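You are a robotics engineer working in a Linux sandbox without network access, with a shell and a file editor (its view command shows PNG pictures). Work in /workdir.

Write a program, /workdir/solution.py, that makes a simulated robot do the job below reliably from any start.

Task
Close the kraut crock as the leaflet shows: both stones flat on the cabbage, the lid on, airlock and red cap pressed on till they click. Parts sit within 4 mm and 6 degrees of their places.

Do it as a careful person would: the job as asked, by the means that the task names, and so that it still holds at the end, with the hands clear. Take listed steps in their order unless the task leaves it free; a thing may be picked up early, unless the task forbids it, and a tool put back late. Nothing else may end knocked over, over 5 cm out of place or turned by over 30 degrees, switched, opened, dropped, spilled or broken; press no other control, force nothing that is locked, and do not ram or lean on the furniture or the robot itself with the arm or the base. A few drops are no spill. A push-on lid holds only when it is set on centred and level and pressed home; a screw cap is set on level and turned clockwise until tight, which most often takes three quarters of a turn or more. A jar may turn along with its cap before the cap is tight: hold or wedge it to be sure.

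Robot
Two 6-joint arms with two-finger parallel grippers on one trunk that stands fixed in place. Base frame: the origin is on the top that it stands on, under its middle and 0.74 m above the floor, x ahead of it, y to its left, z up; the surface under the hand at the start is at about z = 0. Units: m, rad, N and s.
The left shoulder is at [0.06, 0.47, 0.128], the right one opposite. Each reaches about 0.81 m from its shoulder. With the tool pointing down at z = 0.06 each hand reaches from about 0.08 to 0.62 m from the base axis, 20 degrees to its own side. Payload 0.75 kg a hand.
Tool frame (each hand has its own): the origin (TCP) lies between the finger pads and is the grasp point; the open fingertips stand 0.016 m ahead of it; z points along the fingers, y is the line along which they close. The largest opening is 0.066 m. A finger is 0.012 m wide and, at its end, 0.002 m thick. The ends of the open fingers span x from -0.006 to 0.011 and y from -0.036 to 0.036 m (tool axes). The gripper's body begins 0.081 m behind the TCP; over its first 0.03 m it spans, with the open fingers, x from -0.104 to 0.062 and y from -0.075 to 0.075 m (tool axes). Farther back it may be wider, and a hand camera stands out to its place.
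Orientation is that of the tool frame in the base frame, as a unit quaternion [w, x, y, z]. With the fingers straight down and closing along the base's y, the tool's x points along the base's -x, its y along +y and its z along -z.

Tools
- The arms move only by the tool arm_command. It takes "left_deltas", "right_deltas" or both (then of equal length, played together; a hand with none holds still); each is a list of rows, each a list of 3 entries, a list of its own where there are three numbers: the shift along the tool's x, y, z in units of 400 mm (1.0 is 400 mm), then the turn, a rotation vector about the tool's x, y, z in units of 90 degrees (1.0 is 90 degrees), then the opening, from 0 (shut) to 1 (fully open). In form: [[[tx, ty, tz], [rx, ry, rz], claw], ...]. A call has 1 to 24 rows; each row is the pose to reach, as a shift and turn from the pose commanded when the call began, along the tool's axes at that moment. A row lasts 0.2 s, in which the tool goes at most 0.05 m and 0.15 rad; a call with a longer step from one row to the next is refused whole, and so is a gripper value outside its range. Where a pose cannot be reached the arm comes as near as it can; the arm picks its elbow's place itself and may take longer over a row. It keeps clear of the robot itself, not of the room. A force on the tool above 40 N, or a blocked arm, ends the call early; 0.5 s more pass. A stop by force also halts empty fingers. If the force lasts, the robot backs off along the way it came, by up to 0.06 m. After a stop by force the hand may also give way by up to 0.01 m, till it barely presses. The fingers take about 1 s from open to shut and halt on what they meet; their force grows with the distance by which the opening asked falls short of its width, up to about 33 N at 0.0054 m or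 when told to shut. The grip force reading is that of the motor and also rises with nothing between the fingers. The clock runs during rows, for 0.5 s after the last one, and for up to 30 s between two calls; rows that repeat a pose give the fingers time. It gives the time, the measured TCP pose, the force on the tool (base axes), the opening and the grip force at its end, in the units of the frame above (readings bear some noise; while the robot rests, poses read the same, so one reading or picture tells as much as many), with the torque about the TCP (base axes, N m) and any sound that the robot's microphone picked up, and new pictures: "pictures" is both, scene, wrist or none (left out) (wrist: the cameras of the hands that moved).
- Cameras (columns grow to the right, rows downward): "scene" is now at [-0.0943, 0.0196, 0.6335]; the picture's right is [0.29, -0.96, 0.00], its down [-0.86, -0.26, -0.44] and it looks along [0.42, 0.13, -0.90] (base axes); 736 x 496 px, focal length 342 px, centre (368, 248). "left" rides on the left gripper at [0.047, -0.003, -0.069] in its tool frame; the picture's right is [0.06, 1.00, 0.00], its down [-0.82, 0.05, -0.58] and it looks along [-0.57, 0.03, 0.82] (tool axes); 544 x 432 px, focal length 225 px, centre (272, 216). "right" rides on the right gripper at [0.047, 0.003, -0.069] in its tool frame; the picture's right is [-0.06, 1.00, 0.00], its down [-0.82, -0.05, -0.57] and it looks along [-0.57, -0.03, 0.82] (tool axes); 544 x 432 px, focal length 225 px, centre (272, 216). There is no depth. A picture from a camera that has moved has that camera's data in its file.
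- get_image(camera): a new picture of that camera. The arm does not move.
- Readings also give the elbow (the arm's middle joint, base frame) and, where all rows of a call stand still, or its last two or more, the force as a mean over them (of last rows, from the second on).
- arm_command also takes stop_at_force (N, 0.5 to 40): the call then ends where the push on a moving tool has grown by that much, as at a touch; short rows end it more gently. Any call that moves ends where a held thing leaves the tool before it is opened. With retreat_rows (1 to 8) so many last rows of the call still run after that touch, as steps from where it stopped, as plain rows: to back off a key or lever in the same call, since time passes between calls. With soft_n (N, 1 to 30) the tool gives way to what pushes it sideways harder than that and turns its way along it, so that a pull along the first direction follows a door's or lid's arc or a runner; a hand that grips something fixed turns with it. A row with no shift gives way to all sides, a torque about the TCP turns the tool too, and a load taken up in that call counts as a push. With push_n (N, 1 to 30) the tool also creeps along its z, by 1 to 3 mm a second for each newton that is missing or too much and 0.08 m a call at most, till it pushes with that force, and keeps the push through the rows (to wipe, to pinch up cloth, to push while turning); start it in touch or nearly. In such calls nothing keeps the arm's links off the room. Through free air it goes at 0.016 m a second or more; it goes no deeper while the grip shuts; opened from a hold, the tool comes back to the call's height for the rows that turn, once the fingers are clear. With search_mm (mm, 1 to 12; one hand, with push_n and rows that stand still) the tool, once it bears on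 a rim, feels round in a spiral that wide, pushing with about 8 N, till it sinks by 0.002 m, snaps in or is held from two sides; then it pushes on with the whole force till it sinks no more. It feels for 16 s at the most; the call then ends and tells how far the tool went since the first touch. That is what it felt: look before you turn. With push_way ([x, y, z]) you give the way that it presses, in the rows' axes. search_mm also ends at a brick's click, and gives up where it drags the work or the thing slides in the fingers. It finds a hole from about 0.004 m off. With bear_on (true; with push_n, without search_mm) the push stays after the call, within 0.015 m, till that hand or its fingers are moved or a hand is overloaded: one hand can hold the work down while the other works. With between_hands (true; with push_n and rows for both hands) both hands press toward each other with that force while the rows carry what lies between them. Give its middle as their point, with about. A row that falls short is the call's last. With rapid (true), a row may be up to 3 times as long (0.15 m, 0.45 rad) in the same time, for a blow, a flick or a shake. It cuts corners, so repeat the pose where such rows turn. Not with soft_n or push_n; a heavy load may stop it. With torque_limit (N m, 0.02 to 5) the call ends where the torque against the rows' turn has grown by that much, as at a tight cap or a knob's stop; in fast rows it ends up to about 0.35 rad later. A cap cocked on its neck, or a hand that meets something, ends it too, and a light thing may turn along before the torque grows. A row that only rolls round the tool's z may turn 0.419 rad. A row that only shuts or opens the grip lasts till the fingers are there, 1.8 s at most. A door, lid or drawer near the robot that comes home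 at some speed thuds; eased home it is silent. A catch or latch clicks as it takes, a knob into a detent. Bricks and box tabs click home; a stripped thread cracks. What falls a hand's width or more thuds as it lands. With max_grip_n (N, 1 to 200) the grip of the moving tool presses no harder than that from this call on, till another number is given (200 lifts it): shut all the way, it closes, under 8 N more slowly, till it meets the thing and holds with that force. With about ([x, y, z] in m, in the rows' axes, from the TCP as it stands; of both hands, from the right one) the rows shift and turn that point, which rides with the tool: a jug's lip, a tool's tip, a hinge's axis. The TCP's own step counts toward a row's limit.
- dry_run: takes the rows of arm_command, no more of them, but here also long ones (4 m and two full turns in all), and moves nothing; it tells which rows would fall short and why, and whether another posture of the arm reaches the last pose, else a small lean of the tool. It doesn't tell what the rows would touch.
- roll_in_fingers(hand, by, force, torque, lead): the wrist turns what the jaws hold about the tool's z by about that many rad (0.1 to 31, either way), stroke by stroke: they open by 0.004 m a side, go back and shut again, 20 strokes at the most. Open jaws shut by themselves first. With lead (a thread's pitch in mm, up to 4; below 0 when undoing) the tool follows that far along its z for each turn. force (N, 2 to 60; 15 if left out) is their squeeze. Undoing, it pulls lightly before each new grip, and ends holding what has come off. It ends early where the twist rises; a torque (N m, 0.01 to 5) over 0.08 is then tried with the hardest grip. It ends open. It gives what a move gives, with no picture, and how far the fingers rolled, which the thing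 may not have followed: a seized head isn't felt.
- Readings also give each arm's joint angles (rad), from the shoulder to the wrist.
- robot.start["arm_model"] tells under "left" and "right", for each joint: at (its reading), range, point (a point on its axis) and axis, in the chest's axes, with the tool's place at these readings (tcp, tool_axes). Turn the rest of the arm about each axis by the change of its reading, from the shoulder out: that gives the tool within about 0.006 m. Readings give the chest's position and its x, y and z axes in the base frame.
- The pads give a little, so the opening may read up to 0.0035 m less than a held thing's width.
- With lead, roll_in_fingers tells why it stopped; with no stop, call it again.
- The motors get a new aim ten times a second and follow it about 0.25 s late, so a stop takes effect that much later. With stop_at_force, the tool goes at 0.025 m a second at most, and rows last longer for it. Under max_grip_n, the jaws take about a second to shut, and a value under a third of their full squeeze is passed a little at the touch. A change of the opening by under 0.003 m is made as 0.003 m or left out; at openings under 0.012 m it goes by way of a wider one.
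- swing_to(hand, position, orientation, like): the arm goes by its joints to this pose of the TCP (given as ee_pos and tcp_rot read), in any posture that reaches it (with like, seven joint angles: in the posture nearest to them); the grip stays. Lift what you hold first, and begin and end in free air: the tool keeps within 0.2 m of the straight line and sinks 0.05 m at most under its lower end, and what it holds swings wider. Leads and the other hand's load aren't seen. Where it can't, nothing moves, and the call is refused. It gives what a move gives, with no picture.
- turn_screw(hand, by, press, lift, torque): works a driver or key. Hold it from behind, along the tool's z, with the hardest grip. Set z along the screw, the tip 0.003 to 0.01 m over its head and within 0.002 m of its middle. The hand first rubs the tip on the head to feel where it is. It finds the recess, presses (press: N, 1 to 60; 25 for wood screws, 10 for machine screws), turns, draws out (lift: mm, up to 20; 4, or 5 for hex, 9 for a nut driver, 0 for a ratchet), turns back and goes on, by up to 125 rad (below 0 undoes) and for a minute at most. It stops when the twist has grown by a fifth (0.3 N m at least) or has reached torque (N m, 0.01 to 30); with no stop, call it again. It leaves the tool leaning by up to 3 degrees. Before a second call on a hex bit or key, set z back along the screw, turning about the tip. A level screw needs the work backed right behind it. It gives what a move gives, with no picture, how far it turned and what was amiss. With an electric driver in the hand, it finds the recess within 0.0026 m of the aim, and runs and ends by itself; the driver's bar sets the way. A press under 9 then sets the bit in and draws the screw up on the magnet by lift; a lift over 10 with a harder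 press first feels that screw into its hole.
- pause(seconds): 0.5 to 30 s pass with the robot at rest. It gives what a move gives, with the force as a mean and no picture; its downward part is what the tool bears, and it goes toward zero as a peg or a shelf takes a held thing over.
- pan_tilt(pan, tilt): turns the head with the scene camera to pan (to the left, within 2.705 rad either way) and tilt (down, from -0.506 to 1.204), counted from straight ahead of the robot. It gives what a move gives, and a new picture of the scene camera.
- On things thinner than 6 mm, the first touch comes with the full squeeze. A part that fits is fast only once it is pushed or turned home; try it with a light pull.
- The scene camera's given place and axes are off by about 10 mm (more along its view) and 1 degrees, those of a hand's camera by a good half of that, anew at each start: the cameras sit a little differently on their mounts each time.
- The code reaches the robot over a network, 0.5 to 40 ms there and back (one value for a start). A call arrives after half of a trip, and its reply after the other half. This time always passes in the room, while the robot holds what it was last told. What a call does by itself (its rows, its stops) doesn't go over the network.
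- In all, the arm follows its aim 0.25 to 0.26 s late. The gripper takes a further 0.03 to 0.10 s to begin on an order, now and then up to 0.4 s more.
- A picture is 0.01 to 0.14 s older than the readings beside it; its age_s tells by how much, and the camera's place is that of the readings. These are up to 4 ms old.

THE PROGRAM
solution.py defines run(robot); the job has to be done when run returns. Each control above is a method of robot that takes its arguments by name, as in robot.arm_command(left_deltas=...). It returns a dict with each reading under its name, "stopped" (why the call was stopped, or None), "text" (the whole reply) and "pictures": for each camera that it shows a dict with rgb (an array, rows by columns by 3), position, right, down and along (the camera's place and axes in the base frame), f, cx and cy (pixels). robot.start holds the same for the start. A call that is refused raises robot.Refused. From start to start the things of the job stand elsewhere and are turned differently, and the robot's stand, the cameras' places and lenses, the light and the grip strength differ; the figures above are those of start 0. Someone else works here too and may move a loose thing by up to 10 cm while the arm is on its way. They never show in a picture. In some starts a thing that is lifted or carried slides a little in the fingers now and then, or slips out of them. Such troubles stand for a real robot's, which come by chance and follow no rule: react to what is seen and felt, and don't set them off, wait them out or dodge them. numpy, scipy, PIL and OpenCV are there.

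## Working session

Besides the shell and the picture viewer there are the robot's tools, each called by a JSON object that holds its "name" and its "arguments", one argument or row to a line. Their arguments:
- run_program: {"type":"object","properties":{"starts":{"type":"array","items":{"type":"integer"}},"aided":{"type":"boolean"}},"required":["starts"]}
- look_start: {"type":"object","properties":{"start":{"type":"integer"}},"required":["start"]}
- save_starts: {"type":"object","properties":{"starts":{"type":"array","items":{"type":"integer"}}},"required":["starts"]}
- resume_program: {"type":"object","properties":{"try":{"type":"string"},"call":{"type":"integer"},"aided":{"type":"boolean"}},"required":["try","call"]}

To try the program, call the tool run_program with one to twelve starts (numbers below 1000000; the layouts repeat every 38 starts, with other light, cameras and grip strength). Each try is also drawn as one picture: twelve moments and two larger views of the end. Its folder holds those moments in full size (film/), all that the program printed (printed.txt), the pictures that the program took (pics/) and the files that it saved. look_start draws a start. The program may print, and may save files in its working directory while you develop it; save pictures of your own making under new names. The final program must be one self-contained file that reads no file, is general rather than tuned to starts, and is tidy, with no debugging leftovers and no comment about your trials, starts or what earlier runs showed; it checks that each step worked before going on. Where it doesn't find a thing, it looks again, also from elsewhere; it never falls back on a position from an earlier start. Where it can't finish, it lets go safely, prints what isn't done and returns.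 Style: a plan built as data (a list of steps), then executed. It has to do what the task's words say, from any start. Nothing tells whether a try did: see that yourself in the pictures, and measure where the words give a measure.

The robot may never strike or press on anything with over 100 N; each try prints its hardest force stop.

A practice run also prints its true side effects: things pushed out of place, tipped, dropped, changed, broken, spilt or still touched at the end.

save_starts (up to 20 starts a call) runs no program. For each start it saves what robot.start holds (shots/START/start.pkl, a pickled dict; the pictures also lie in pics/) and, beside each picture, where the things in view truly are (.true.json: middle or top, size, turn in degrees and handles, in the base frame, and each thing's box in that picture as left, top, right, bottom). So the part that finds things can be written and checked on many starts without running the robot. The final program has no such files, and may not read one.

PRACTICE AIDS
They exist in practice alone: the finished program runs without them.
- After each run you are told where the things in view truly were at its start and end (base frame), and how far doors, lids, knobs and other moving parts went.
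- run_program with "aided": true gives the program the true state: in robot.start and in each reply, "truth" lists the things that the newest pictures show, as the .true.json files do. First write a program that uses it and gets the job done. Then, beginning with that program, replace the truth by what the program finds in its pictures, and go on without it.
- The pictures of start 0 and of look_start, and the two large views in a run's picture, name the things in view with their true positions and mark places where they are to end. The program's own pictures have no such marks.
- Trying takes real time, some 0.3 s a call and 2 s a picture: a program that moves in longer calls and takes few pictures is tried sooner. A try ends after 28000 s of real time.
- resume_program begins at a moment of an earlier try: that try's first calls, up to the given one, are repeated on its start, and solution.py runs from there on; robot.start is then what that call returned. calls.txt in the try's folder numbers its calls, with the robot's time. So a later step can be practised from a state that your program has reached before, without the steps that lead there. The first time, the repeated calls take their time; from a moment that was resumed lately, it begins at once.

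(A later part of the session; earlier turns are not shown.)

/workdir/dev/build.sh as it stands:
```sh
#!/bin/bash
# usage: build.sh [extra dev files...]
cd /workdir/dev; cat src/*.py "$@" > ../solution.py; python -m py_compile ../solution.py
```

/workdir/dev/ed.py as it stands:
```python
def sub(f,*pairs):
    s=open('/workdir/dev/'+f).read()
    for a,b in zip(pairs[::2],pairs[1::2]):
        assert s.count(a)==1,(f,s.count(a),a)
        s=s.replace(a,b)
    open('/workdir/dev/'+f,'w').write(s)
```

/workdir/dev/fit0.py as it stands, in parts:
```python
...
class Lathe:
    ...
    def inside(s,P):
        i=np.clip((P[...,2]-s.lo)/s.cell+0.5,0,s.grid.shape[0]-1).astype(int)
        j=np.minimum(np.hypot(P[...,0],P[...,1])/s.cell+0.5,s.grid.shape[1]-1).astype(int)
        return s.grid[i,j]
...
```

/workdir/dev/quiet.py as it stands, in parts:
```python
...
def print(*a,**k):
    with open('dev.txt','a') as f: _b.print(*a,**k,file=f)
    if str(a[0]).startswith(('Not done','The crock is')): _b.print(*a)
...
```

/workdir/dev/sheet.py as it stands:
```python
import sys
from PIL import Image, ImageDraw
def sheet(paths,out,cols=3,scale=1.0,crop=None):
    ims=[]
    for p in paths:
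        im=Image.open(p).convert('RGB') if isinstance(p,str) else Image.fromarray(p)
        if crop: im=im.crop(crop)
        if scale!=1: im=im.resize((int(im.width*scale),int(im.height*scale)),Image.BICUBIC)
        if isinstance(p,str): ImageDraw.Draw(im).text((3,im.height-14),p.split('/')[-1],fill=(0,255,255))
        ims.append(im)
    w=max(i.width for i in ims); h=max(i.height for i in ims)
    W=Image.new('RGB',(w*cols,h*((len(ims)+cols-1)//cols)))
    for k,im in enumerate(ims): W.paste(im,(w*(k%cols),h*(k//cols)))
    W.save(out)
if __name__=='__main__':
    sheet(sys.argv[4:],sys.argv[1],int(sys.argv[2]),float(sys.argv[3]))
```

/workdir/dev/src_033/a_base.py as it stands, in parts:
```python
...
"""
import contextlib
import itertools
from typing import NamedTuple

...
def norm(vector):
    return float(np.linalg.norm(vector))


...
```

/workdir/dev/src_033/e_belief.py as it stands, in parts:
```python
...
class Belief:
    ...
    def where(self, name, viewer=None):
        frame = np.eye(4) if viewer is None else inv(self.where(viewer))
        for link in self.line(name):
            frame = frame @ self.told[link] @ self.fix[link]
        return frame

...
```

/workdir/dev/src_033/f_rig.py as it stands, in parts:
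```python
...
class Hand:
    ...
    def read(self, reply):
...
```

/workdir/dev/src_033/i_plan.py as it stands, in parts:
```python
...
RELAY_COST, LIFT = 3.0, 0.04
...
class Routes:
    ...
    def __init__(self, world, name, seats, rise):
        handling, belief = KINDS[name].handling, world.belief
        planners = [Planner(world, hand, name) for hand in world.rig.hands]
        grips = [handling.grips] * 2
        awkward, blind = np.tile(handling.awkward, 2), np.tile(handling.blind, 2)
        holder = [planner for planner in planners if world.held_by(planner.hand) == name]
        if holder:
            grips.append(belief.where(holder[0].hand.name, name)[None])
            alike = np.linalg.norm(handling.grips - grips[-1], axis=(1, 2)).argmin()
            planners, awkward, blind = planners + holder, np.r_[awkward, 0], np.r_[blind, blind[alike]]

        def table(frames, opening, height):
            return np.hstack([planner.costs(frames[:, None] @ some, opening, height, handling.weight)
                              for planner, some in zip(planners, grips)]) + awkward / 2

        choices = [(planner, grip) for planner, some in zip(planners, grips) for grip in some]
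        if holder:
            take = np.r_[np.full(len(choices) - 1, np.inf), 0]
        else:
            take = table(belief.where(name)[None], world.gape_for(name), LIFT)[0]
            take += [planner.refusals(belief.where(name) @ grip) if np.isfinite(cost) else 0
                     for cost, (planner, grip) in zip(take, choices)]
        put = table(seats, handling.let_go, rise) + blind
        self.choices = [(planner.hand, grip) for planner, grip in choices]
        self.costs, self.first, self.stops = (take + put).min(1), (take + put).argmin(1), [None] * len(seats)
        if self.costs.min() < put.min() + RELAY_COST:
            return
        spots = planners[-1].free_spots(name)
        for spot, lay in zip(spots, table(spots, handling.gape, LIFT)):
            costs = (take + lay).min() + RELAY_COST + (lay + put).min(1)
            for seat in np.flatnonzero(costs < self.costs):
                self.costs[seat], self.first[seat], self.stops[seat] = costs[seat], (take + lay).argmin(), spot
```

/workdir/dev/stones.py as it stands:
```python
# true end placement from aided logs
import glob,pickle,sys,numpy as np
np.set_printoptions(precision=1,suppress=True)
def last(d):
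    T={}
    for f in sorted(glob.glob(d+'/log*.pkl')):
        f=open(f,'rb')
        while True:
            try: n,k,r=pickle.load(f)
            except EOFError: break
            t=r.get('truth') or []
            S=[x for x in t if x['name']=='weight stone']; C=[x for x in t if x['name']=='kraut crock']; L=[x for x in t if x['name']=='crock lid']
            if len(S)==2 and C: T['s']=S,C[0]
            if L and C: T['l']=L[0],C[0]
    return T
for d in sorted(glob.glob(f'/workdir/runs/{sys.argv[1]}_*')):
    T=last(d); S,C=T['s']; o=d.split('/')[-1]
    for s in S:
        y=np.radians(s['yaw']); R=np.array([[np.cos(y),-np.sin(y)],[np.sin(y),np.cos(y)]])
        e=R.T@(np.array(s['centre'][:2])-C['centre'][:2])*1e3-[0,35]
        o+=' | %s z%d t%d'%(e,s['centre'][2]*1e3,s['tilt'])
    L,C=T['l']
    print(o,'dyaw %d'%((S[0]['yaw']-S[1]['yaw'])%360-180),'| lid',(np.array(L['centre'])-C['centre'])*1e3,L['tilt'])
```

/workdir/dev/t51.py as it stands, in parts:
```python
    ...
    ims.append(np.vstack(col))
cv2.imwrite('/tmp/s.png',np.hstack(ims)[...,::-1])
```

```bash
cd /workdir/dev; cat ../runs/033_start4000/pics/009_left.json; echo; cat load.py | head -60; cat trace.py; cat ../runs/033_start4000/printed.txt
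```

```text
{"position": [0.2414, 0.2678, 0.2492], "right": [0.7616, 0.6476, 0.0226], "down": [0.6217, -0.7401, 0.2563], "along": [0.1827, -0.1812, -0.9663], "f": 224.9, "cx": 272.0, "cy": 216.0, "age_s": 0.029}
import glob,pickle,time,sys
for _f in sorted(glob.glob('/workdir/dev/'+__import__('os').environ.get('SRC','src')+'/*.py')): exec(compile(open(_f).read(),_f,'exec'))
from sheet import sheet
np.set_printoptions(linewidth=200,suppress=True,precision=3)
U6=np.array([MM]*3+[DEG]*3)
def qR(q): return Rotation.from_quat([q[1],q[2],q[3],q[0]]).as_matrix()
def told_tool(r,h): return pose(qR(r[h+'_tcp_rot']),r[h+'_ee_pos'])
def draw(sight,items,c=None,half=None,size=500):
    M=np.array([[1.,0,0],[0,1,0]]); im=sight.rgb.copy()
    if c is not None:
        s=size/(2*half); M=np.array([[s,0,size/2-s*c[0]],[0,s,size/2-s*c[1]]]); im=cv2.warpAffine(im,M,(size,size),flags=cv2.INTER_CUBIC)
    for k,(sh,fr) in enumerate(items):
        o=Outline(sight,sh,fr,[x for j,x in enumerate(items) if j!=k])
        for u,v in o.pixels@M[:,:2].T+M[:,2]: cv2.circle(im,(int(round(u)),int(round(v))),1,(0,255,255) if k%2==0 else (0,80,255),-1)
    return im
def camspread(frame,st,sr):
    G=np.eye(6); p=frame[:3,3]; G[:3,3:]=np.array([[0,p[2],-p[1]],[-p[2],0,p[0]],[p[1],-p[0],0]])
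    return G@np.diag([st**2]*3+[sr**2]*3)@G.T
def mount_of(r,h):
    si=Sight(r['pictures'][h],h,True); g=inv(si.told)@told_tool(r,h)
    return fit(si,Fingers(r[h+'_opening']),g,camspread(g,5*MM,.45*DEG)).frame
def hand_sight(r,h,tool):
    si=Sight(r['pictures'][h]); si.hidden=Fingers(r[h+'_opening']).shadow(si,tool); return si
def true_frame(t):
    c=np.array(t['centre']); y=t['yaw']*DEG; n=t['name']
    if n=='weight stone':
        R=rot(EZ*(y+np.pi/2+STONE_FLIP)); return pose(R,c-R@[0,.035,0]-EZ*.017)
    if n=='airlock':
        a=-heading(y); R=np.array([np.cross(EZ,a),EZ,a]).T; return pose(R,c-a*.038)
    return pose(rot(EZ*y) if n in('drilled block','kraut crock leaflet') else None,[c[0],c[1],t['foot_top_z'][0]])
STONE_FLIP=-np.pi/2
def shape_bundle(obs,make,par,sched=(2.5,2,1.5,1.5,1.5),fixed=()):
    """obs: list of [sight,frame]"""
    free=[k for k in par if k not in fixed]; nf=len(free); par=dict(par)
    for reach in sched:
        sh=make(par); sh2=[make({**par,k:par[k]+.002}) for k in free]; H=np.eye(nf)/1.5**2; g=np.zeros(nf); keep=[]; Q=[]
        for ob in obs:
            si,fr=ob; o=Outline(si,sh,fr,[]); eye=inv(fr)[:3,3]; sp=5*max(fr[2,3],.07)/si.focal
            A=apply(fr,sh.edges(eye,sp)[0]); idx=[int(np.argmin(np.abs(A-p).sum(1))) for p in o.points]
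            Js=np.zeros((len(idx),nf))
            for j,s2 in enumerate(sh2):
                B=apply(fr,s2.edges(eye,sp)[0])
                if len(B)==len(A): Js[:,j]=((si.pixels(B[idx])-o.pixels)*o.normals).sum(1)/.002
            Js[abs(Js)>20]=0
            off,cl=si.nearest_edges(o.pixels,o.normals,reach); w=cl/(1+(off/(reach/1.5))**2)**2/.35**2; Q.append(np.mean(np.sqrt(cl)*np.exp(-(off/.9)**2)))
            Jp=o.jacobian; Hp=np.linalg.inv(Jp.T@(Jp*w[:,None])+np.diag([1e4]*3+[1e3]*3)); C=Js.T@(Jp*w[:,None])
            H+=Js.T@(Js*w[:,None])-C@Hp@C.T; gp=Jp.T@(w*off); g+=Js.T@(w*off)-C@Hp@gp; keep.append((Hp,C,gp))
        d=np.linalg.solve(H,g)
        for j,k in enumerate(free): par[k]+=d[j]
        for ob,(Hp,C,gp) in zip(obs,keep): ob[1]=nudged(ob[1],Hp@(gp-C.T@d))
    sd=np.sqrt(np.diag(np.linalg.inv(H)))
    print(' '.join(f'{k}={par[k]:.2f}({sd[j]:.2f})' for j,k in enumerate(free)),'q',np.round(np.percentile(Q,[0,25,50,100]),2))
    return par
def readlog(run):
    L=[]
    for f in sorted(glob.glob(f'/workdir/runs/{run}/log[0-9]*.pkl')):
        f=open(f,'rb')
        while True:
            try: L.append(pickle.load(f))
            except EOFError: break

# ---- development only: tracing
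import time as _time
TRUE={'crock':'kraut crock','lid':'crock lid','airlock':'airlock','cap':'airlock cap','stone 1':'weight stone','stone 2':'weight stone','block':'drilled block','leaflet':'kraut crock leaflet'}
CEN={'crock':(0,0,.0625),'lid':(0,0,.0195),'airlock':(0,0,.038),'cap':(0,0,.007),'stone 1':(0,.035,.017),'stone 2':(0,.035,.017),'block':(0,0,.014),'leaflet':(0,.01,-.024)}
_J=[None]; _M=[None]
def _no(): return len(_J[0].rig.robot.log)-1
def _err(n):
    job=_J[0]; c=apply(job.belief.where(n),CEN[n]); ts=[t for t in job.rig.robot.last.get('truth') or [] if t['name']==TRUE[n]]
    if not ts: return 'at %s'%(c*1e3)
    t=min(ts,key=lambda t:norm(t['centre']-c)); return 'true %s t%d err %s'%((np.array(t['centre'])*1e3).round().astype(int),t['tilt'],(c-t['centre'])*1e3)
def _wrap(cls,name,before=None,after=None):
    f=getattr(cls,name)
    def g(*a,**k):
        x=before(*a,**k) if before else None
        r=f(*a,**k)
        if after: after(x,r,*a,**k)
        return r
    setattr(cls,name,g)
_fit=fit
def fit(sight,shape,guess,spread,screens=()):
    m=_fit(sight,shape,guess,spread,screens); _M[0]=(m,guess); return m
_S=[]
_wrap(Belief,'surprise',after=lambda x,r,*a:_S.append(r))
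def _b_obs(*a,**k): _M[0]=None; _S.clear()
def _a_obs(x,r,w,sight,n,*a,**k):
    if _M[0]: m,g=_M[0]; print('    see #%d'%_no(),sight.camera[:1],n,r,'q%.2f sh%.2f'%(m.quality,m.share),'sur',np.round(_S[:1]+_S[-1:]).astype(int),twist_between(g,m.frame)/U6,_err(n))
_wrap(World,'observe',_b_obs,_a_obs)
_wrap(World,'best_match',after=lambda x,r,w,sight,n,*a,**k:print('    find #%d'%_no(),sight.camera[:1],n,'merit %.2f'%r[0],('q%.2f sh%.2f %s'%(r[1].quality,r[1].share,apply(r[2],CEN[n])*1e3)) if r[1] else ''))
_wrap(Rig,'calibrate',after=lambda x,r,rig,h:print('  calibrate',h.name,'q%.2f'%_M[0][0].quality))
_wrap(Hand,'move',after=lambda x,r,h,T,**k:print('  move #%d'%_no(),h.name[0],T[:3,3]*1e3,'miss',twist_between(T,h.tool)/U6,'F',np.array(h.rig.reply[h.name+'_wrist_force']),'o%.1f'%(h.opening*1e3)))
_wrap(Hand,'press',after=lambda x,r,h,T,f:print('  press #%d'%_no(),f,'miss',twist_between(T,h.tool)/U6,'F',np.array(h.rig.reply[h.name+'_wrist_force']),'o%.1f'%(h.opening*1e3)))
_wrap(Hand,'grip',after=lambda x,r,h,o,**k:print('  grip #%d'%_no(),'%.1f -> %.1f'%(o*1e3,h.opening*1e3),h.rig.reply[h.name+'_grasp_force']))
_wrap(Job,'travel',after=lambda x,r,j,h,q,**k:print('  travel #%d'%_no(),h.name[0],h.tool[:3,3]*1e3,h.joints.round(2).tolist(),'miss',((q-h.posture)*1e3).round()))
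_wrap(Job,'choose',after=lambda x,r,j,st,*a:print(' choose',st.part,r[0].name,'tool z',(j.belief.where(st.part)@r[1])[:3,2].round(2).tolist(),'RELAY %s'%(r[3][:3,3]*1e3) if r[3] is not None else ''))
_wrap(Job,'attempt',before=lambda j,st,**k:print('ATTEMPT',st.part,'#%d'%_no(),'t',j.rig.reply['time_s'],'cpu %.0f'%_time.process_time()))
_wrap(Job,'seated',after=lambda x,r,j,h,st:print('CHECK',st.part,(j.belief.where(st.part,st.onto)[:3,3]-EZ*st.height)*1e3,'tilt %.1f'%(np.arccos(min(1,j.belief.where(st.part,st.onto)[2,2]))/DEG)))
_wrap(Job,'__init__',before=lambda j,r:_J.__setitem__(0,j))
_run0=run
def run(robot): _run0(Logged(robot))
_wrap(Job,'upside_down',after=lambda x,r,j,h,n:n=='cap' and print('  hollow',r,'q%.2f'%_M[0][0].quality))
_wrap(World,'match_near',before=lambda w,s,n,sc:w.belief.where(n,s.camera),after=lambda g,r,*a:_M.__setitem__(0,(r,g)))
_R=[]
_wrap(Planner,'refusals',after=lambda x,r,*a:_R.append(r))
def _rr(*a):
    if any(_R): print('  refusals',dict(zip(*[x.tolist() for x in np.unique(_R,return_counts=True)])))
    _R.clear()
_wrap(Routes,'__init__',after=_rr)
stone 1: the stone 1 is not seen where it should be
stone 1: the left hand was stopped: stopped in row 5 (left hand): the held thing left the tool; the commanded pose is now the measured one
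cap: the cap is not seen where it should be
The crock is closed.
```

```bash
cd /workdir/dev; cat > inside.py <<'EOF'
# contact sheet: last hand picture over the open crock (stones in) for each unaided run; usage: inside.py NNN x,y x,y ...
import glob,json,sys,cv2,numpy as np
out=[]
for d,c in zip(sorted(glob.glob(f'/workdir/runs/{sys.argv[1]}_*')),sys.argv[2:]):
    c=np.array([*map(float,c.split(',')),86])/1e3; best=None
    for f in sorted(glob.glob(d+'/pics/*.json'),key=lambda f:int(f.split('/')[-1].split('_')[0])):
        if 'scene' in f: continue
        j=json.load(open(f)); p=np.array(j['position'])
        if np.hypot(*(p-c)[:2])>.14: continue
        R=np.array([j['right'],j['down'],j['along']]); im=cv2.imread(f[:-4]+'png')
        g=np.stack(np.meshgrid(np.linspace(-.11,.11,300),np.linspace(.11,-.11,300),0),-1)[:,:,0]+c
        q=(g-p)@R.T; u=(q[...,:2]/q[...,2:]*j['f']+[j['cx'],j['cy']]).astype(np.float32)
        w=cv2.remap(im,u[...,0],u[...,1],cv2.INTER_LINEAR)
        m=w[100:200,100:200].reshape(-1,3).astype(float)
        pale=((m[:,1]>.78*m[:,2])&(m[:,0]<.93*m[:,1])&(m[:,1]>60)).mean()
        if pale>.45: best=w,f
    w,f=best; cv2.putText(w,d[-4:]+' '+f.split('/')[-1][:-5],(4,16),0,.5,(0,255,255),1); out.append(w)
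while len(out)%4: out.append(0*out[0])
cv2.imwrite('/tmp/s.png',np.vstack([np.hstack(out[i:i+4]) for i in range(0,len(out),4)]))
EOF
python inside.py 033 272,-54 349,144 395,47 204,35 334,-109 250,-65 290,-77 388,9 338,-2 277,81 297,-66 289,-96
grep -h -A0 'CHECK stone' ../runs/032_*/dev.txt | head -30; python stones.py 032
```

```text
CHECK stone 1 [ 3.4 -0.3 -0.8] tilt 1.1
--
CHECK stone 2 [ 0.8 -0.   0.7] tilt 0.8
--
CHECK stone 1 [ 0.5  2.2 -0.1] tilt 0.8
--
CHECK stone 2 [ 1.5 -2.7  0.1] tilt 0.9
--
CHECK stone 1 [-0.1 -0.5 -1. ] tilt 0.9
--
CHECK stone 2 [1.4 0.2 0.3] tilt 0.7
--
CHECK stone 1 [-0.5 -0.8 -1.3] tilt 0.9
--
CHECK stone 2 [2.1 0.5 0. ] tilt 0.8
--
CHECK stone 1 [ 1.3 -0.8 -0.6] tilt 1.1
--
CHECK stone 2 [-0.9  1.8  0. ] tilt 1.1
--
CHECK stone 1 [-0.5 -0.8 -0.1] tilt 0.5
--
CHECK stone 2 [ 0.8 -0.2  0.4] tilt 0.6
--
CHECK stone 1 [-1.5  0.1 -0.6] tilt 0.8
--
CHECK stone 2 [ 0.3 -0.5 -0.3] tilt 1.2
--
CHECK stone 1 [ 1.2  0.9 -0.2] tilt 0.8
--
032_start3029 | [1.4 1.8] z89 t0 | [-0.   0.4] z89 t0 dyaw 0 | lid [ 0. -2. 74.] 0
032_start3030 | [-1.4  1. ] z89 t0 | [-2. -1.] z89 t0 dyaw 1 | lid [-1. -1. 74.] 0
032_start3031 | [ 0.1 -0.3] z89 t0 | [-0.  -1.1] z89 t0 dyaw -1 | lid [ 0. -1. 74.] 0
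032_start3032 | [-1.  0.] z89 t0 | [-1.  0.] z89 t0 dyaw 0 | lid [-2.  0. 74.] 0
032_start3034 | [0.7 1.1] z89 t0 | [ 3.5 -0.4] z89 t0 dyaw 0 | lid [-1.  0. 74.] 0
032_start3035 | [ 0.6 -0. ] z89 t0 | [-0.3 -0.5] z89 t0 dyaw 0 | lid [ 0. -2. 74.] 0
032_start3036 | [-0.6  1. ] z89 t0 | [ 0. -1.] z89 t0 dyaw -1 | lid [ 0. -1. 74.] 0
032_start3037 | [-0.7  1.1] z89 t0 | [ 0.  -1.1] z89 t0 dyaw 0 | lid [-2. -1. 74.] 0
032_start3052 | [ 0.8 -1. ] z89 t0 | [ 0.7 -0.4] z89 t0 dyaw -1 | lid [-1.  1. 74.] 0
032_start3053 | [-0.5 -0.1] z89 t0 | [-0.8 -1.1] z89 t0 dyaw 1 | lid [ 0. -1. 74.] 0
032_start3054 | [-0.6  1. ] z89 t0 | [1. 0.] z89 t0 dyaw -1 | lid [ 0.  0. 74.] 0
032_start3060 | [1.1 1.7] z89 t0 | [0.2 2.2] z89 t0 dyaw 0 | lid [ 1. -2. 74.] 0
```

View /tmp/s.png

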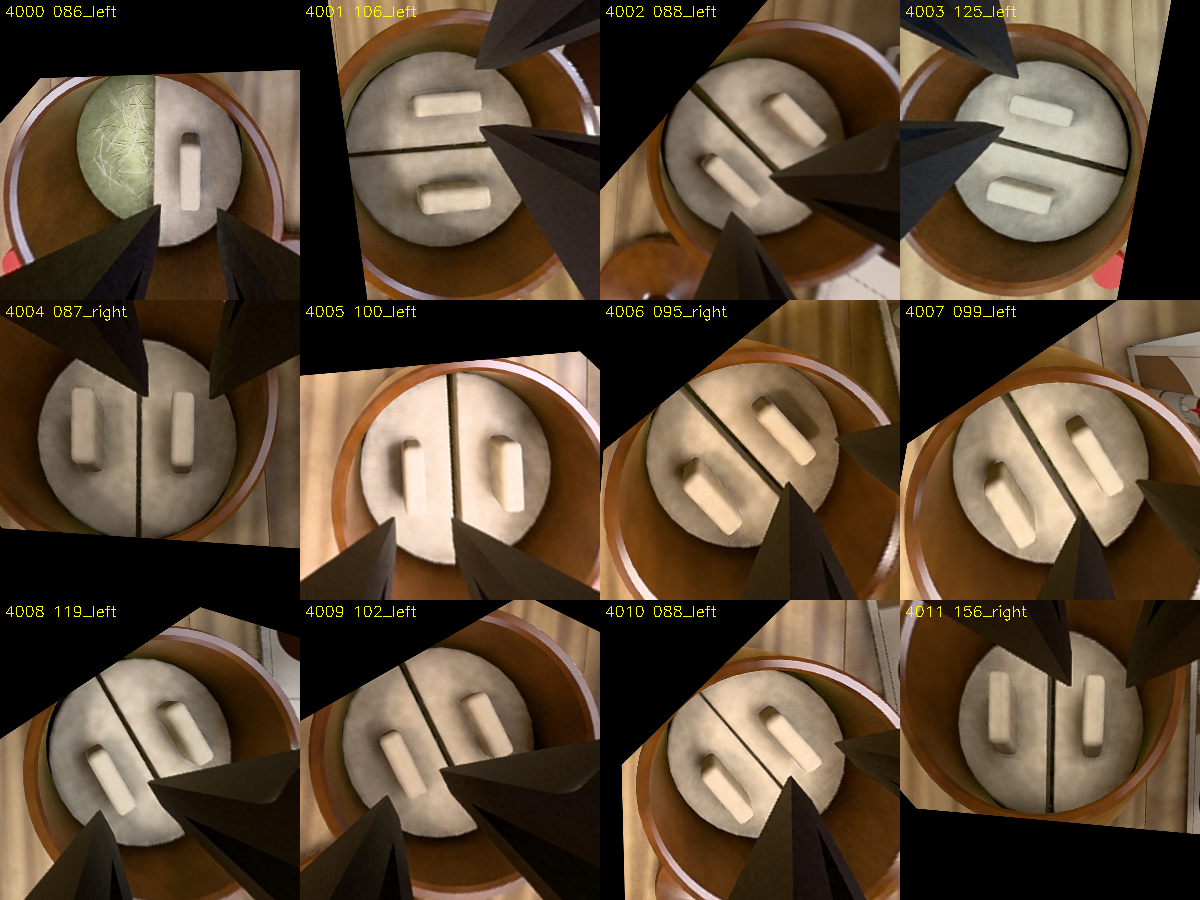

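```bash
cd /workdir/dev; ls ../runs/033_start4000/pics/*.png | xargs -n1 basename | sed -n 30,62p | tr '\n' ' '; python - <<'EOF'
import glob,cv2,numpy as np
fs=[f for f in sorted(glob.glob('/workdir/runs/033_start4000/pics/*.png')) if 86<int(f.split('/')[-1][:3])<175][:20]
o=[]
for f in fs:
    w=cv2.resize(cv2.imread(f),(250,198)); cv2.putText(w,f.split('/')[-1][:-4],(4,16),0,.5,(0,255,255),1); o.append(w)
while len(o)%5:o.append(0*o[0])
cv2.imwrite('/tmp/s.png',np.vstack([np.hstack(o[i:i+5]) for i in range(0,len(o),5)]))
EOF
```

```text
090_left.png 092_left.png 094_left.png 097_left.png 100_left.png 104_left.png 106_left.png 109_left.png 111_left.png 113_left.png 115_left.png 124_left.png 125_scene.png 130_right.png 132_right.png 134_right.png 136_right.png 138_right.png 141_right.png 144_right.png 149_right.png 150_scene.png 152_right.png 153_scene.png 161_right.png 162_scene.png 163_scene.png 177_right.png 187_right.png 189_right.png 191_right.png 194_right.png 196_right.png 
```

View /tmp/s.png

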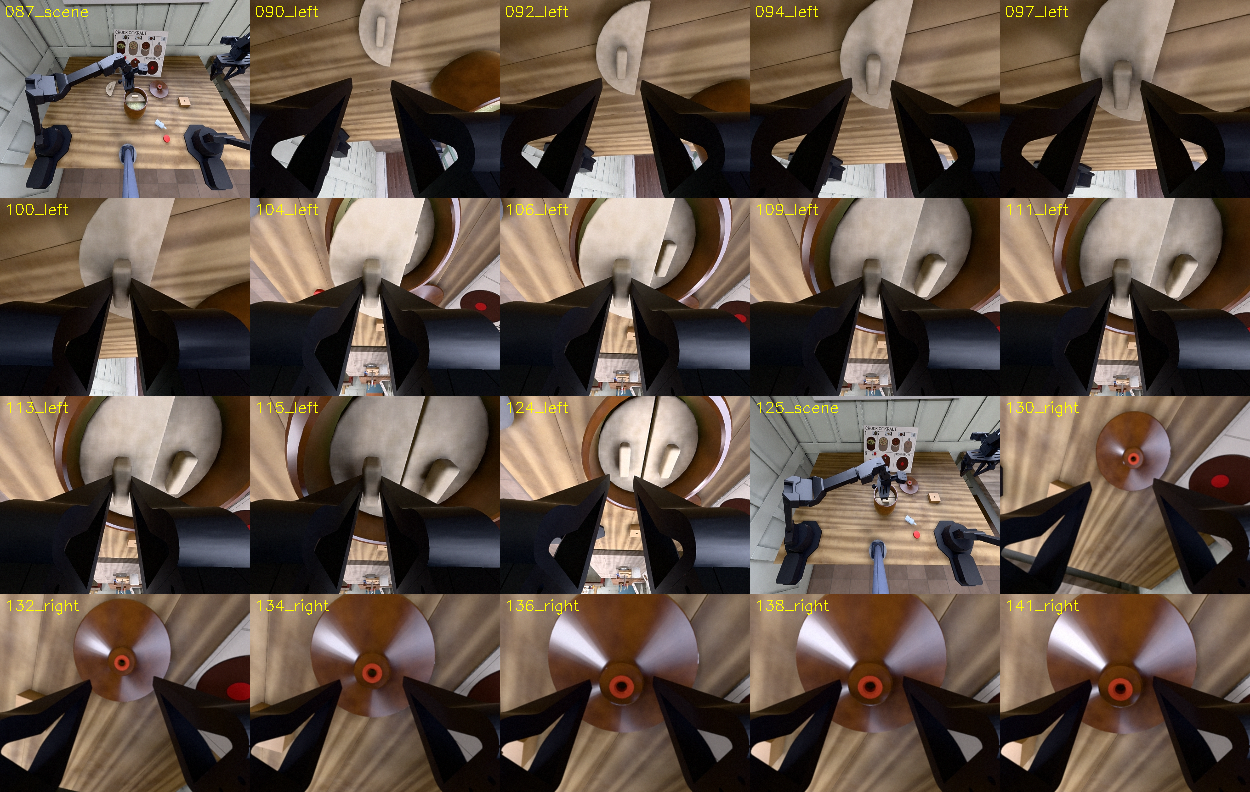

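```bash
cd /workdir/dev; cat > t60.py <<'EOF'
import glob,re,subprocess,numpy as np
rows=[]
for run in ('024','027','032'):
    T={l.split()[0]:l for l in subprocess.run(['python','stones.py',run],capture_output=True,text=True).stdout.splitlines()}
    for d,l in T.items():
        t=[np.linalg.norm(np.fromstring(x,sep=' ')) for x in re.findall(r'\[([^\]]*)\] z',l)]
        s=open(f'/workdir/runs/{d}/dev.txt').read()
        b=[np.linalg.norm(np.fromstring(re.findall(r'CHECK stone %d \[([^\]]*)\]'%k,s)[-1],sep=' ')[:2]) for k in (1,2)]
        rows.append((max(b),max(t),*b,*t,d))
for r in sorted(rows): print('%.1f %.1f | %.1f %.1f | %.1f %.1f %s'%r)
EOF
python t60.py; grep -n 'stone' ../runs/032_start3034/dev.txt | sed -n 1,200p | grep -B14 'CHECK stone 2' | cut -c1-200
```

```text
0.5 1.6 | 0.3 0.5 | 1.6 0.0 027_start3027
0.7 0.2 | 0.7 0.3 | 0.2 0.2 027_start3025
0.9 0.6 | 0.9 0.8 | 0.6 0.6 032_start3035
1.0 2.8 | 1.0 0.1 | 2.4 2.8 027_start3020
1.2 1.0 | 0.6 1.2 | 1.0 0.0 024_start3013
1.2 1.2 | 0.7 1.2 | 1.2 1.0 032_start3054
1.3 1.3 | 1.3 1.3 | 1.3 0.8 032_start3052
1.4 1.8 | 1.4 1.3 | 1.8 1.5 027_start3018
1.4 1.0 | 1.4 0.7 | 1.0 1.0 027_start3028
1.4 1.1 | 0.5 1.4 | 0.3 1.1 032_start3031
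1.5 0.8 | 0.8 1.5 | 0.7 0.8 024_start3004
1.5 1.3 | 1.5 1.5 | 1.3 1.1 032_start3037
1.5 1.2 | 1.5 0.6 | 1.2 1.0 032_start3036
1.5 1.4 | 1.1 1.5 | 0.5 1.4 032_start3053
1.6 2.6 | 1.6 0.6 | 2.6 1.4 027_start3021
1.9 1.5 | 1.4 1.9 | 1.5 0.8 027_start3019
2.0 3.5 | 1.5 2.0 | 1.3 3.5 032_start3034
2.1 2.1 | 0.4 2.1 | 2.1 0.6 027_start3024
2.2 1.0 | 0.9 2.2 | 1.0 1.0 032_start3032
2.3 0.9 | 2.3 1.2 | 0.9 0.9 027_start3026
2.4 2.6 | 0.6 2.4 | 2.6 1.5 027_start3017
2.4 2.3 | 0.9 2.4 | 2.3 0.9 024_start3012
2.5 2.2 | 0.9 2.5 | 2.0 2.2 032_start3060
2.6 1.6 | 1.2 2.6 | 0.4 1.6 024_start3011
2.6 3.0 | 0.2 2.6 | 3.0 2.0 027_start3023
3.1 2.2 | 2.3 3.1 | 1.7 2.2 032_start3030
3.1 3.3 | 1.9 3.1 | 3.3 1.8 027_start3022
3.4 2.3 | 3.4 0.8 | 2.3 0.4 032_start3029
104:    see #60 l stone 2 True q0.73 sh0.45 sur [2 2] [-0.1  0.5 -0.5  0.1  0.6  0.8] true [379 -20 149] t2 err [-4.  -1.9  0. ]
106:    see #60 l stone 1 True q0.83 sh0.39 sur [3 3] [ 0.7 -0.5  0.7  0.   0.2  1. ] true [425  26  89] t0 err [-3.7 -2.2  0. ]
108:    see #62 l stone 2 True q0.75 sh0.46 sur [4 4] [-0.1 -0.5  0.8  0.1 -0.8 -1.1] true [378 -23 109] t1 err [-3.8 -1.3  0. ]
110:    see #62 l stone 1 True q0.90 sh0.37 sur [6 6] [-0.1 -0.5 -0.1 -0.4  0.7  0.7] true [425  26  89] t0 err [-4.  -2.1  0. ]
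112:    see #64 l stone 2 True q0.68 sh0.48 sur [13 13] [ 0.   0.3  1.9  0.5 -0.2 -0.6] true [377 -24 109] t2 err [-2.9 -2.   0.8]
114:    see #64 l stone 1 True q0.89 sh0.37 sur [7 7] [ 0.1 -0.2 -0.1 -0.8  0.3  0.9] true [425  26  89] t0 err [-4.1 -2.   0. ]
116:    see #66 l stone 2 True q0.72 sh0.47 sur [11 11] [0.1 1.1 0.8 0.6 1.1 1. ] true [374 -23 110] t2 err [-2.1 -3.1  0.7]
118:    see #66 l stone 1 True q0.89 sh0.38 sur [7 7] [ 0.4 -0.6  0.3 -0.4 -0.2  1.3] true [425  26  89] t0 err [-3.9 -2.   0. ]
120:    see #68 l stone 2 True q0.74 sh0.33 sur [10 10] [-0.   0.3  1.3  0.9 -0.3 -1.1] true [372 -23  92] t1 err [-1.3 -3.9  0.7]
122:    see #68 l stone 1 True q0.70 sh0.61 sur [33 22] [ 1.1  1.5 -0.   0.  -0.1  0.1] true [425  26  89] t0 err [-3.3 -1.9  0. ]
124:    see #70 l stone 2 True q0.73 sh0.35 sur [2 2] [ 0.   0.   0.7  0.2 -0.1 -0.2] true [373 -22  94] t2 err [-0.6 -3.8  0.5]
126:    see #70 l stone 1 True q0.62 sh0.47 sur [63 11] [ 0.7  0.9  0.1 -0.  -0.2  0.2] true [425  26  89] t0 err [-2.8 -1.8  0. ]
133:    see #77 l stone 2 True q0.90 sh0.52 sur [3 3] [-0.2 -1.6 -2.4 -1.  -0.2  1.2] true [372 -21  89] t0 err [-1.4 -2.6 -0.5]
135:    see #77 l stone 1 True q0.84 sh0.67 sur [4 4] [ 0.3 -0.7  1.6 -0.2  0.2  0.7] true [425  26  89] t0 err [-2.8 -1.8  0. ]
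136:CHECK stone 2 [-0.9  1.8  0. ] tilt 1.1
```

```bash
cd /workdir/dev; cat > e.py <<'EOF'
from ed import sub
sub('src/a_base.py', '''import contextlib
''', '''import contextlib
import functools
''')
sub('src/i_plan.py', '''        choices = [(planner, grip) for planner, some in zip(planners, grips) for grip in some]
        if holder:
''', '''        @functools.cache
        def refusals(choice):
            planner, grip = choices[choice]
            return 0 if holder else planner.refusals(belief.where(name) @ grip)

        def cheapest(totals):
            """The least of these costs, and its choice, with what the robot itself says against a grip."""
            best = np.inf, 0
            for choice in np.argsort(totals):
                if totals[choice] < best[0]:
                    best = min(best, (totals[choice] + refusals(choice), choice))
            return best

        if holder:
''', '''            planners, awkward, blind = planners + holder, np.r_[awkward, 0], np.r_[blind, blind[alike]]
''', '''            planners, awkward, blind = planners + holder, np.r_[awkward, 0], np.r_[blind, blind[alike]]
        choices = [(planner, grip) for planner, some in zip(planners, grips) for grip in some]
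''', '''            take += [planner.refusals(belief.where(name) @ grip) if np.isfinite(cost) else 0
                     for cost, (planner, grip) in zip(take, choices)]
''', '', '''        self.costs, self.first, self.stops = (take + put).min(1), (take + put).argmin(1), [None] * len(seats)
''', '''        self.costs, self.first = map(np.array, zip(*map(cheapest, take + put)))
        self.stops = [None] * len(seats)
''', '''            costs = (take + lay).min() + RELAY_COST + (lay + put).min(1)
''', '''            cost, first = cheapest(take + lay)
            costs = cost + RELAY_COST + (lay + put).min(1)
''', '''costs[seat], (take + lay).argmin(), spot''', '''costs[seat], first, spot''')
EOF
python e.py; sed -n '/^class Routes/,$p' src/i_plan.py; cat mock.py; cat dbg.py quiet.py summ.py
```

```text
class Routes:
    """The cheapest ways of getting a part to each of some seats: straight there, or laid down once on the way."""

    def __init__(self, world, name, seats, rise):
        handling, belief = KINDS[name].handling, world.belief
        planners = [Planner(world, hand, name) for hand in world.rig.hands]
        grips = [handling.grips] * 2
        awkward, blind = np.tile(handling.awkward, 2), np.tile(handling.blind, 2)
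        holder = [planner for planner in planners if world.held_by(planner.hand) == name]
        if holder:
            grips.append(belief.where(holder[0].hand.name, name)[None])
            alike = np.linalg.norm(handling.grips - grips[-1], axis=(1, 2)).argmin()
            planners, awkward, blind = planners + holder, np.r_[awkward, 0], np.r_[blind, blind[alike]]
        choices = [(planner, grip) for planner, some in zip(planners, grips) for grip in some]

        def table(frames, opening, height):
            return np.hstack([planner.costs(frames[:, None] @ some, opening, height, handling.weight)
                              for planner, some in zip(planners, grips)]) + awkward / 2

        @functools.cache
        def refusals(choice):
            planner, grip = choices[choice]
            return 0 if holder else planner.refusals(belief.where(name) @ grip)

        def cheapest(totals):
            """The least of these costs, and its choice, with what the robot itself says against a grip."""
            best = np.inf, 0
            for choice in np.argsort(totals):
                if totals[choice] < best[0]:
                    best = min(best, (totals[choice] + refusals(choice), choice))
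            return best

        if holder:
            take = np.r_[np.full(len(choices) - 1, np.inf), 0]
        else:
            take = table(belief.where(name)[None], world.gape_for(name), LIFT)[0]
        put = table(seats, handling.let_go, rise) + blind
        self.choices = [(planner.hand, grip) for planner, grip in choices]
        self.costs, self.first = map(np.array, zip(*map(cheapest, take + put)))
        self.stops = [None] * len(seats)
        if self.costs.min() < put.min() + RELAY_COST:
            return
        spots = planners[-1].free_spots(name)
        for spot, lay in zip(spots, table(spots, handling.gape, LIFT)):
            cost, first = cheapest(take + lay)
            costs = cost + RELAY_COST + (lay + put).min(1)
            for seat in np.flatnonzero(costs < self.costs):
                self.costs[seat], self.first[seat], self.stops[seat] = costs[seat], first, spot
# the job's logic on random layouts with perfect sight and arms
from t23 import *
import io,contextlib as cl
SH=[shot(s) for s in range(38)]; R0=SH[0][0]; TT=[t for r,t in SH]; del SH
RANGE=np.delete(np.array(R0['arm_model']['left']['range']),2,0)
def frame_of(t):
    F=true_frame(t)
    return F@pose(None,[0,-.0965,0])@KINDS['leaflet'].rest if 'leaflet' in t['name'] else F
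def gap(a,Fa,b,Fb):
    A,B=(KINDS[x].shape if isinstance(x,str) else x for x in(a,b))
    pts=lambda S:np.vstack([S.edges(EZ,.005)[0]*[1,1,k] for k in(1,.5,.1)])
    return min(A.distance(apply(inv(Fa)@Fb,pts(B))).min(),B.distance(apply(inv(Fb)@Fa,pts(A))).min())
FEET=[pose(None,(.06,y,0)) for y in(.47,-.47)]; MASTF=Turned([(0,0),(49,0),(49,46),(0,46)],rings=[1,2])
def named(T):
    k=0; o={}
    for t in T:
        n=NAME.get(t['name'])
        if not n: k+=1; n=f'stone {k}'
        o[n]=t
    return o
def layout(seed,mingap=.015):
    if seed<38: return {n:frame_of(t) for n,t in named(TT[seed]).items()}
    g=np.random.default_rng(seed); out={}
    for n in ('leaflet','crock','block','lid','stone 1','stone 2','airlock','cap'):
        while True:
            s=g.integers(38); t=named(TT[s]).get(n)
            if s==31 or not t: continue
            t=dict(t,centre=np.add(t['centre'],[*g.normal(0,.03,2),0]),yaw=t['yaw'] if n in('leaflet','block') else g.uniform(-180,180)); F=frame_of(t)
            if all(gap(n,F,m,G)>mingap for m,G in out.items()) and min(gap(n,F,ARM_FOOT,f) for f in FEET)>-.004 and gap(n,F,MASTF,np.eye(4))>.02: break
        out[n]=F
    return out
def sim(seed,verbose=False):
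    job=Job(Fake(R0)); w=job.world; rig=job.rig; notes=[]; L=layout(seed); cur=[None]
    for n,F in L.items(): w.belief.put(n,None,F); w.lost.discard(n)
    rig.hand_sight=rig.scene_sight=w.review=w.observe=job.expect=lambda *a:None; job.upside_down=lambda *a:False
    for h in rig.hands:
        setj(h,h.home)
        def follow(c,speed=0,h=h):
            c=np.array(c)
            if np.isnan(c).any() or (c<RANGE[:,0]).any() or (c>RANGE[:,1]).any(): notes.append('LIMIT '+cur[0].part)
            setj(h,np.clip(c[-1],*RANGE.T)); h.opening=h.opening if w.held_by(h) else h.asked
        def grip(o,h=h): h.asked=o; h.opening=o or KINDS[cur[0].part].handling.width
        def press(T,f): rig.clicked|=f>17; return True
        h.follow,h.grip,h.press,h.rest=follow,grip,press,lambda:None
    la=job.lay_aside; job.lay_aside=lambda h,n,s:(notes.append('r'+n[0]),la(h,n,s))
    se=job.seize
    def seize(h,n,g):
        G=Planner(w,h,n).arm_gaps(h.arm.solve(w.belief.where(n)@g),KINDS[n].handling.gape)
        if G[-2:].min()<.005 or G[1:-2].min()<.004: notes.append('tight %s z%.0f b%.0f'%(n,G[-2:].min()*1e3,G[1:-2].min()*1e3))
        se(h,n,g)
    job.seize=seize; o=io.StringIO()
    with cl.redirect_stdout(o):
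        for st in PLAN:
            cur[0]=st
            if not job.carry_out(st): notes.append('FAIL %s at %s'%(st.part,(L[st.part][:2,3]*1e3).round())); break
        job.finish()
    return f"{seed} {' '.join(notes)} {sorted(set(o.getvalue().splitlines())) or ''}"
if __name__=='__main__':
    if sys.argv[1]=='gaps':
        G=sorted((round(gap(a,L[a],b,L[b])*1e3),s,a,b) for s in range(38) for L in[layout(s)] for a,b in itertools.combinations(L,2)); print(G[:25])
        print(sorted((round(min(gap(a,L[a],ARM_FOOT,f) for f in FEET)*1e3),s,a) for s in range(38) for L in[layout(s)] for a in L)[:16])
        print(sorted((round(gap(a,L[a],MASTF,np.eye(4))*1e3),s,a) for s in range(38) for L in[layout(s)] for a in L)[:6]); print(RANGE)
    else:
        for x in Pool(2).imap(sim,range(int(sys.argv[1]),int(sys.argv[2]))): print(x,flush=True)

# ---- development only
import pickle as _pk
class Logged:
    def __init__(s, robot):
        s._r=robot; s.Refused=robot.Refused; s.start=robot.start; s.log=[]; s.truth={}; s._note('start',{},robot.start)
    def _note(s,n,k,r):
        for t in r.get('truth') or []: s.truth[t['name']]=t
        s.last=r; r=dict(r)
        r['pictures']={c:{**p,'rgb':cv2.imencode('.png',np.asarray(p['rgb']))[1]} for c,p in (r.get('pictures') or {}).items()}
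        _pk.dump((n,k,r),open('log%03d.pkl'%(len(s.log)//60),'ab')); s.log.append(n)
    def __getattr__(s,n):
        if n=='dry_run': return s._r.dry_run
        def f(**k):
            r=getattr(s._r,n)(**k); s._note(n,k,r)
            odd=[l for l in r.get('text','').split('\n') if l and not l.startswith(('time_s','left_','right_','chest','head pan','stops so far')) and 'joints allow' not in l]
            if (odd and n!='get_image') or r.get('stopped'): print('   #%d'%(len(s.log)-1),n,r.get('stopped'),odd)
            return r
        return f
np.set_printoptions(linewidth=200,suppress=True,precision=1)
U6=np.array([MM]*3+[DEG]*3)
def true_frame(t):
    c=np.array(t['centre']); y=t['yaw']*DEG; n=t['name']
    if n=='weight stone':
        R=rot(EZ*y); return pose(R,c-R@[0,.035,0]-EZ*.017)
    if n=='airlock' and t['tilt']>45:
        a=-heading(y); R=np.array([np.cross(EZ,a),EZ,a]).T; return pose(R,c-a*.038)
    return pose(rot(EZ*y) if n in('drilled block','kraut crock leaflet') else None,[c[0],c[1],t['foot_top_z'][0]])
import builtins as _b, traceback as _tb
def print(*a,**k):
    with open('dev.txt','a') as f: _b.print(*a,**k,file=f)
    if str(a[0]).startswith(('Not done','The crock is')): _b.print(*a)
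_run=run
def run(robot):
    try: _run(robot)
    except Exception as e: print(_tb.format_exc()); _b.print('EXC',repr(e)[:150])
import sys,glob,re
for d in sorted(glob.glob(f'/workdir/runs/{sys.argv[1]}_*'),key=lambda d:int(re.findall(r'start(\d+)',d)[0])):
    L=[re.sub(' +',' ',l.rstrip()) for l in open(d+'/dev.txt')]; out=[]; no=0
    for i,l in enumerate(L):
        m=re.search(r'#(\d+)',l); no=m.group(1) if m else no
        if l.startswith('CHECK'): out.append(re.sub(r'stone ','s',l[6:]).replace(' tilt ','t').replace('[ ','[').replace(' ]',']').replace(' [','['))
        elif 'RELAY' in l and (not out or out[-1]!='RELAY'): out.append('RELAY')
        elif l.startswith(' hollow'): out.append('h'+l.split('q')[1])
        elif 'would meet' in l: out.append('SELF#'+no)
        elif 'heard' in l: out.append(re.search(r'heard: ([^\']*)',l).group(1)+('@'+L[i+1].split()[2] if L[i+1].startswith(' press') else '#'+no))
        elif l.startswith(' #') and "None ['stops so" not in l: out.append('\n     '+l[:110])
        elif l and l[0]!=' ' and not l.startswith('ATTEMPT'): out.append(('\n     #%s '%no+l[:90]+'\n    ') if 'is closed' not in l else 'OK')
    print(d.split('/')[-1],re.sub(r'\n *\n','\n',' '.join(out)))
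```

```bash
cd /workdir/dev; ./build.sh dbg.py trace.py quiet.py
```

```text
(no output)
```

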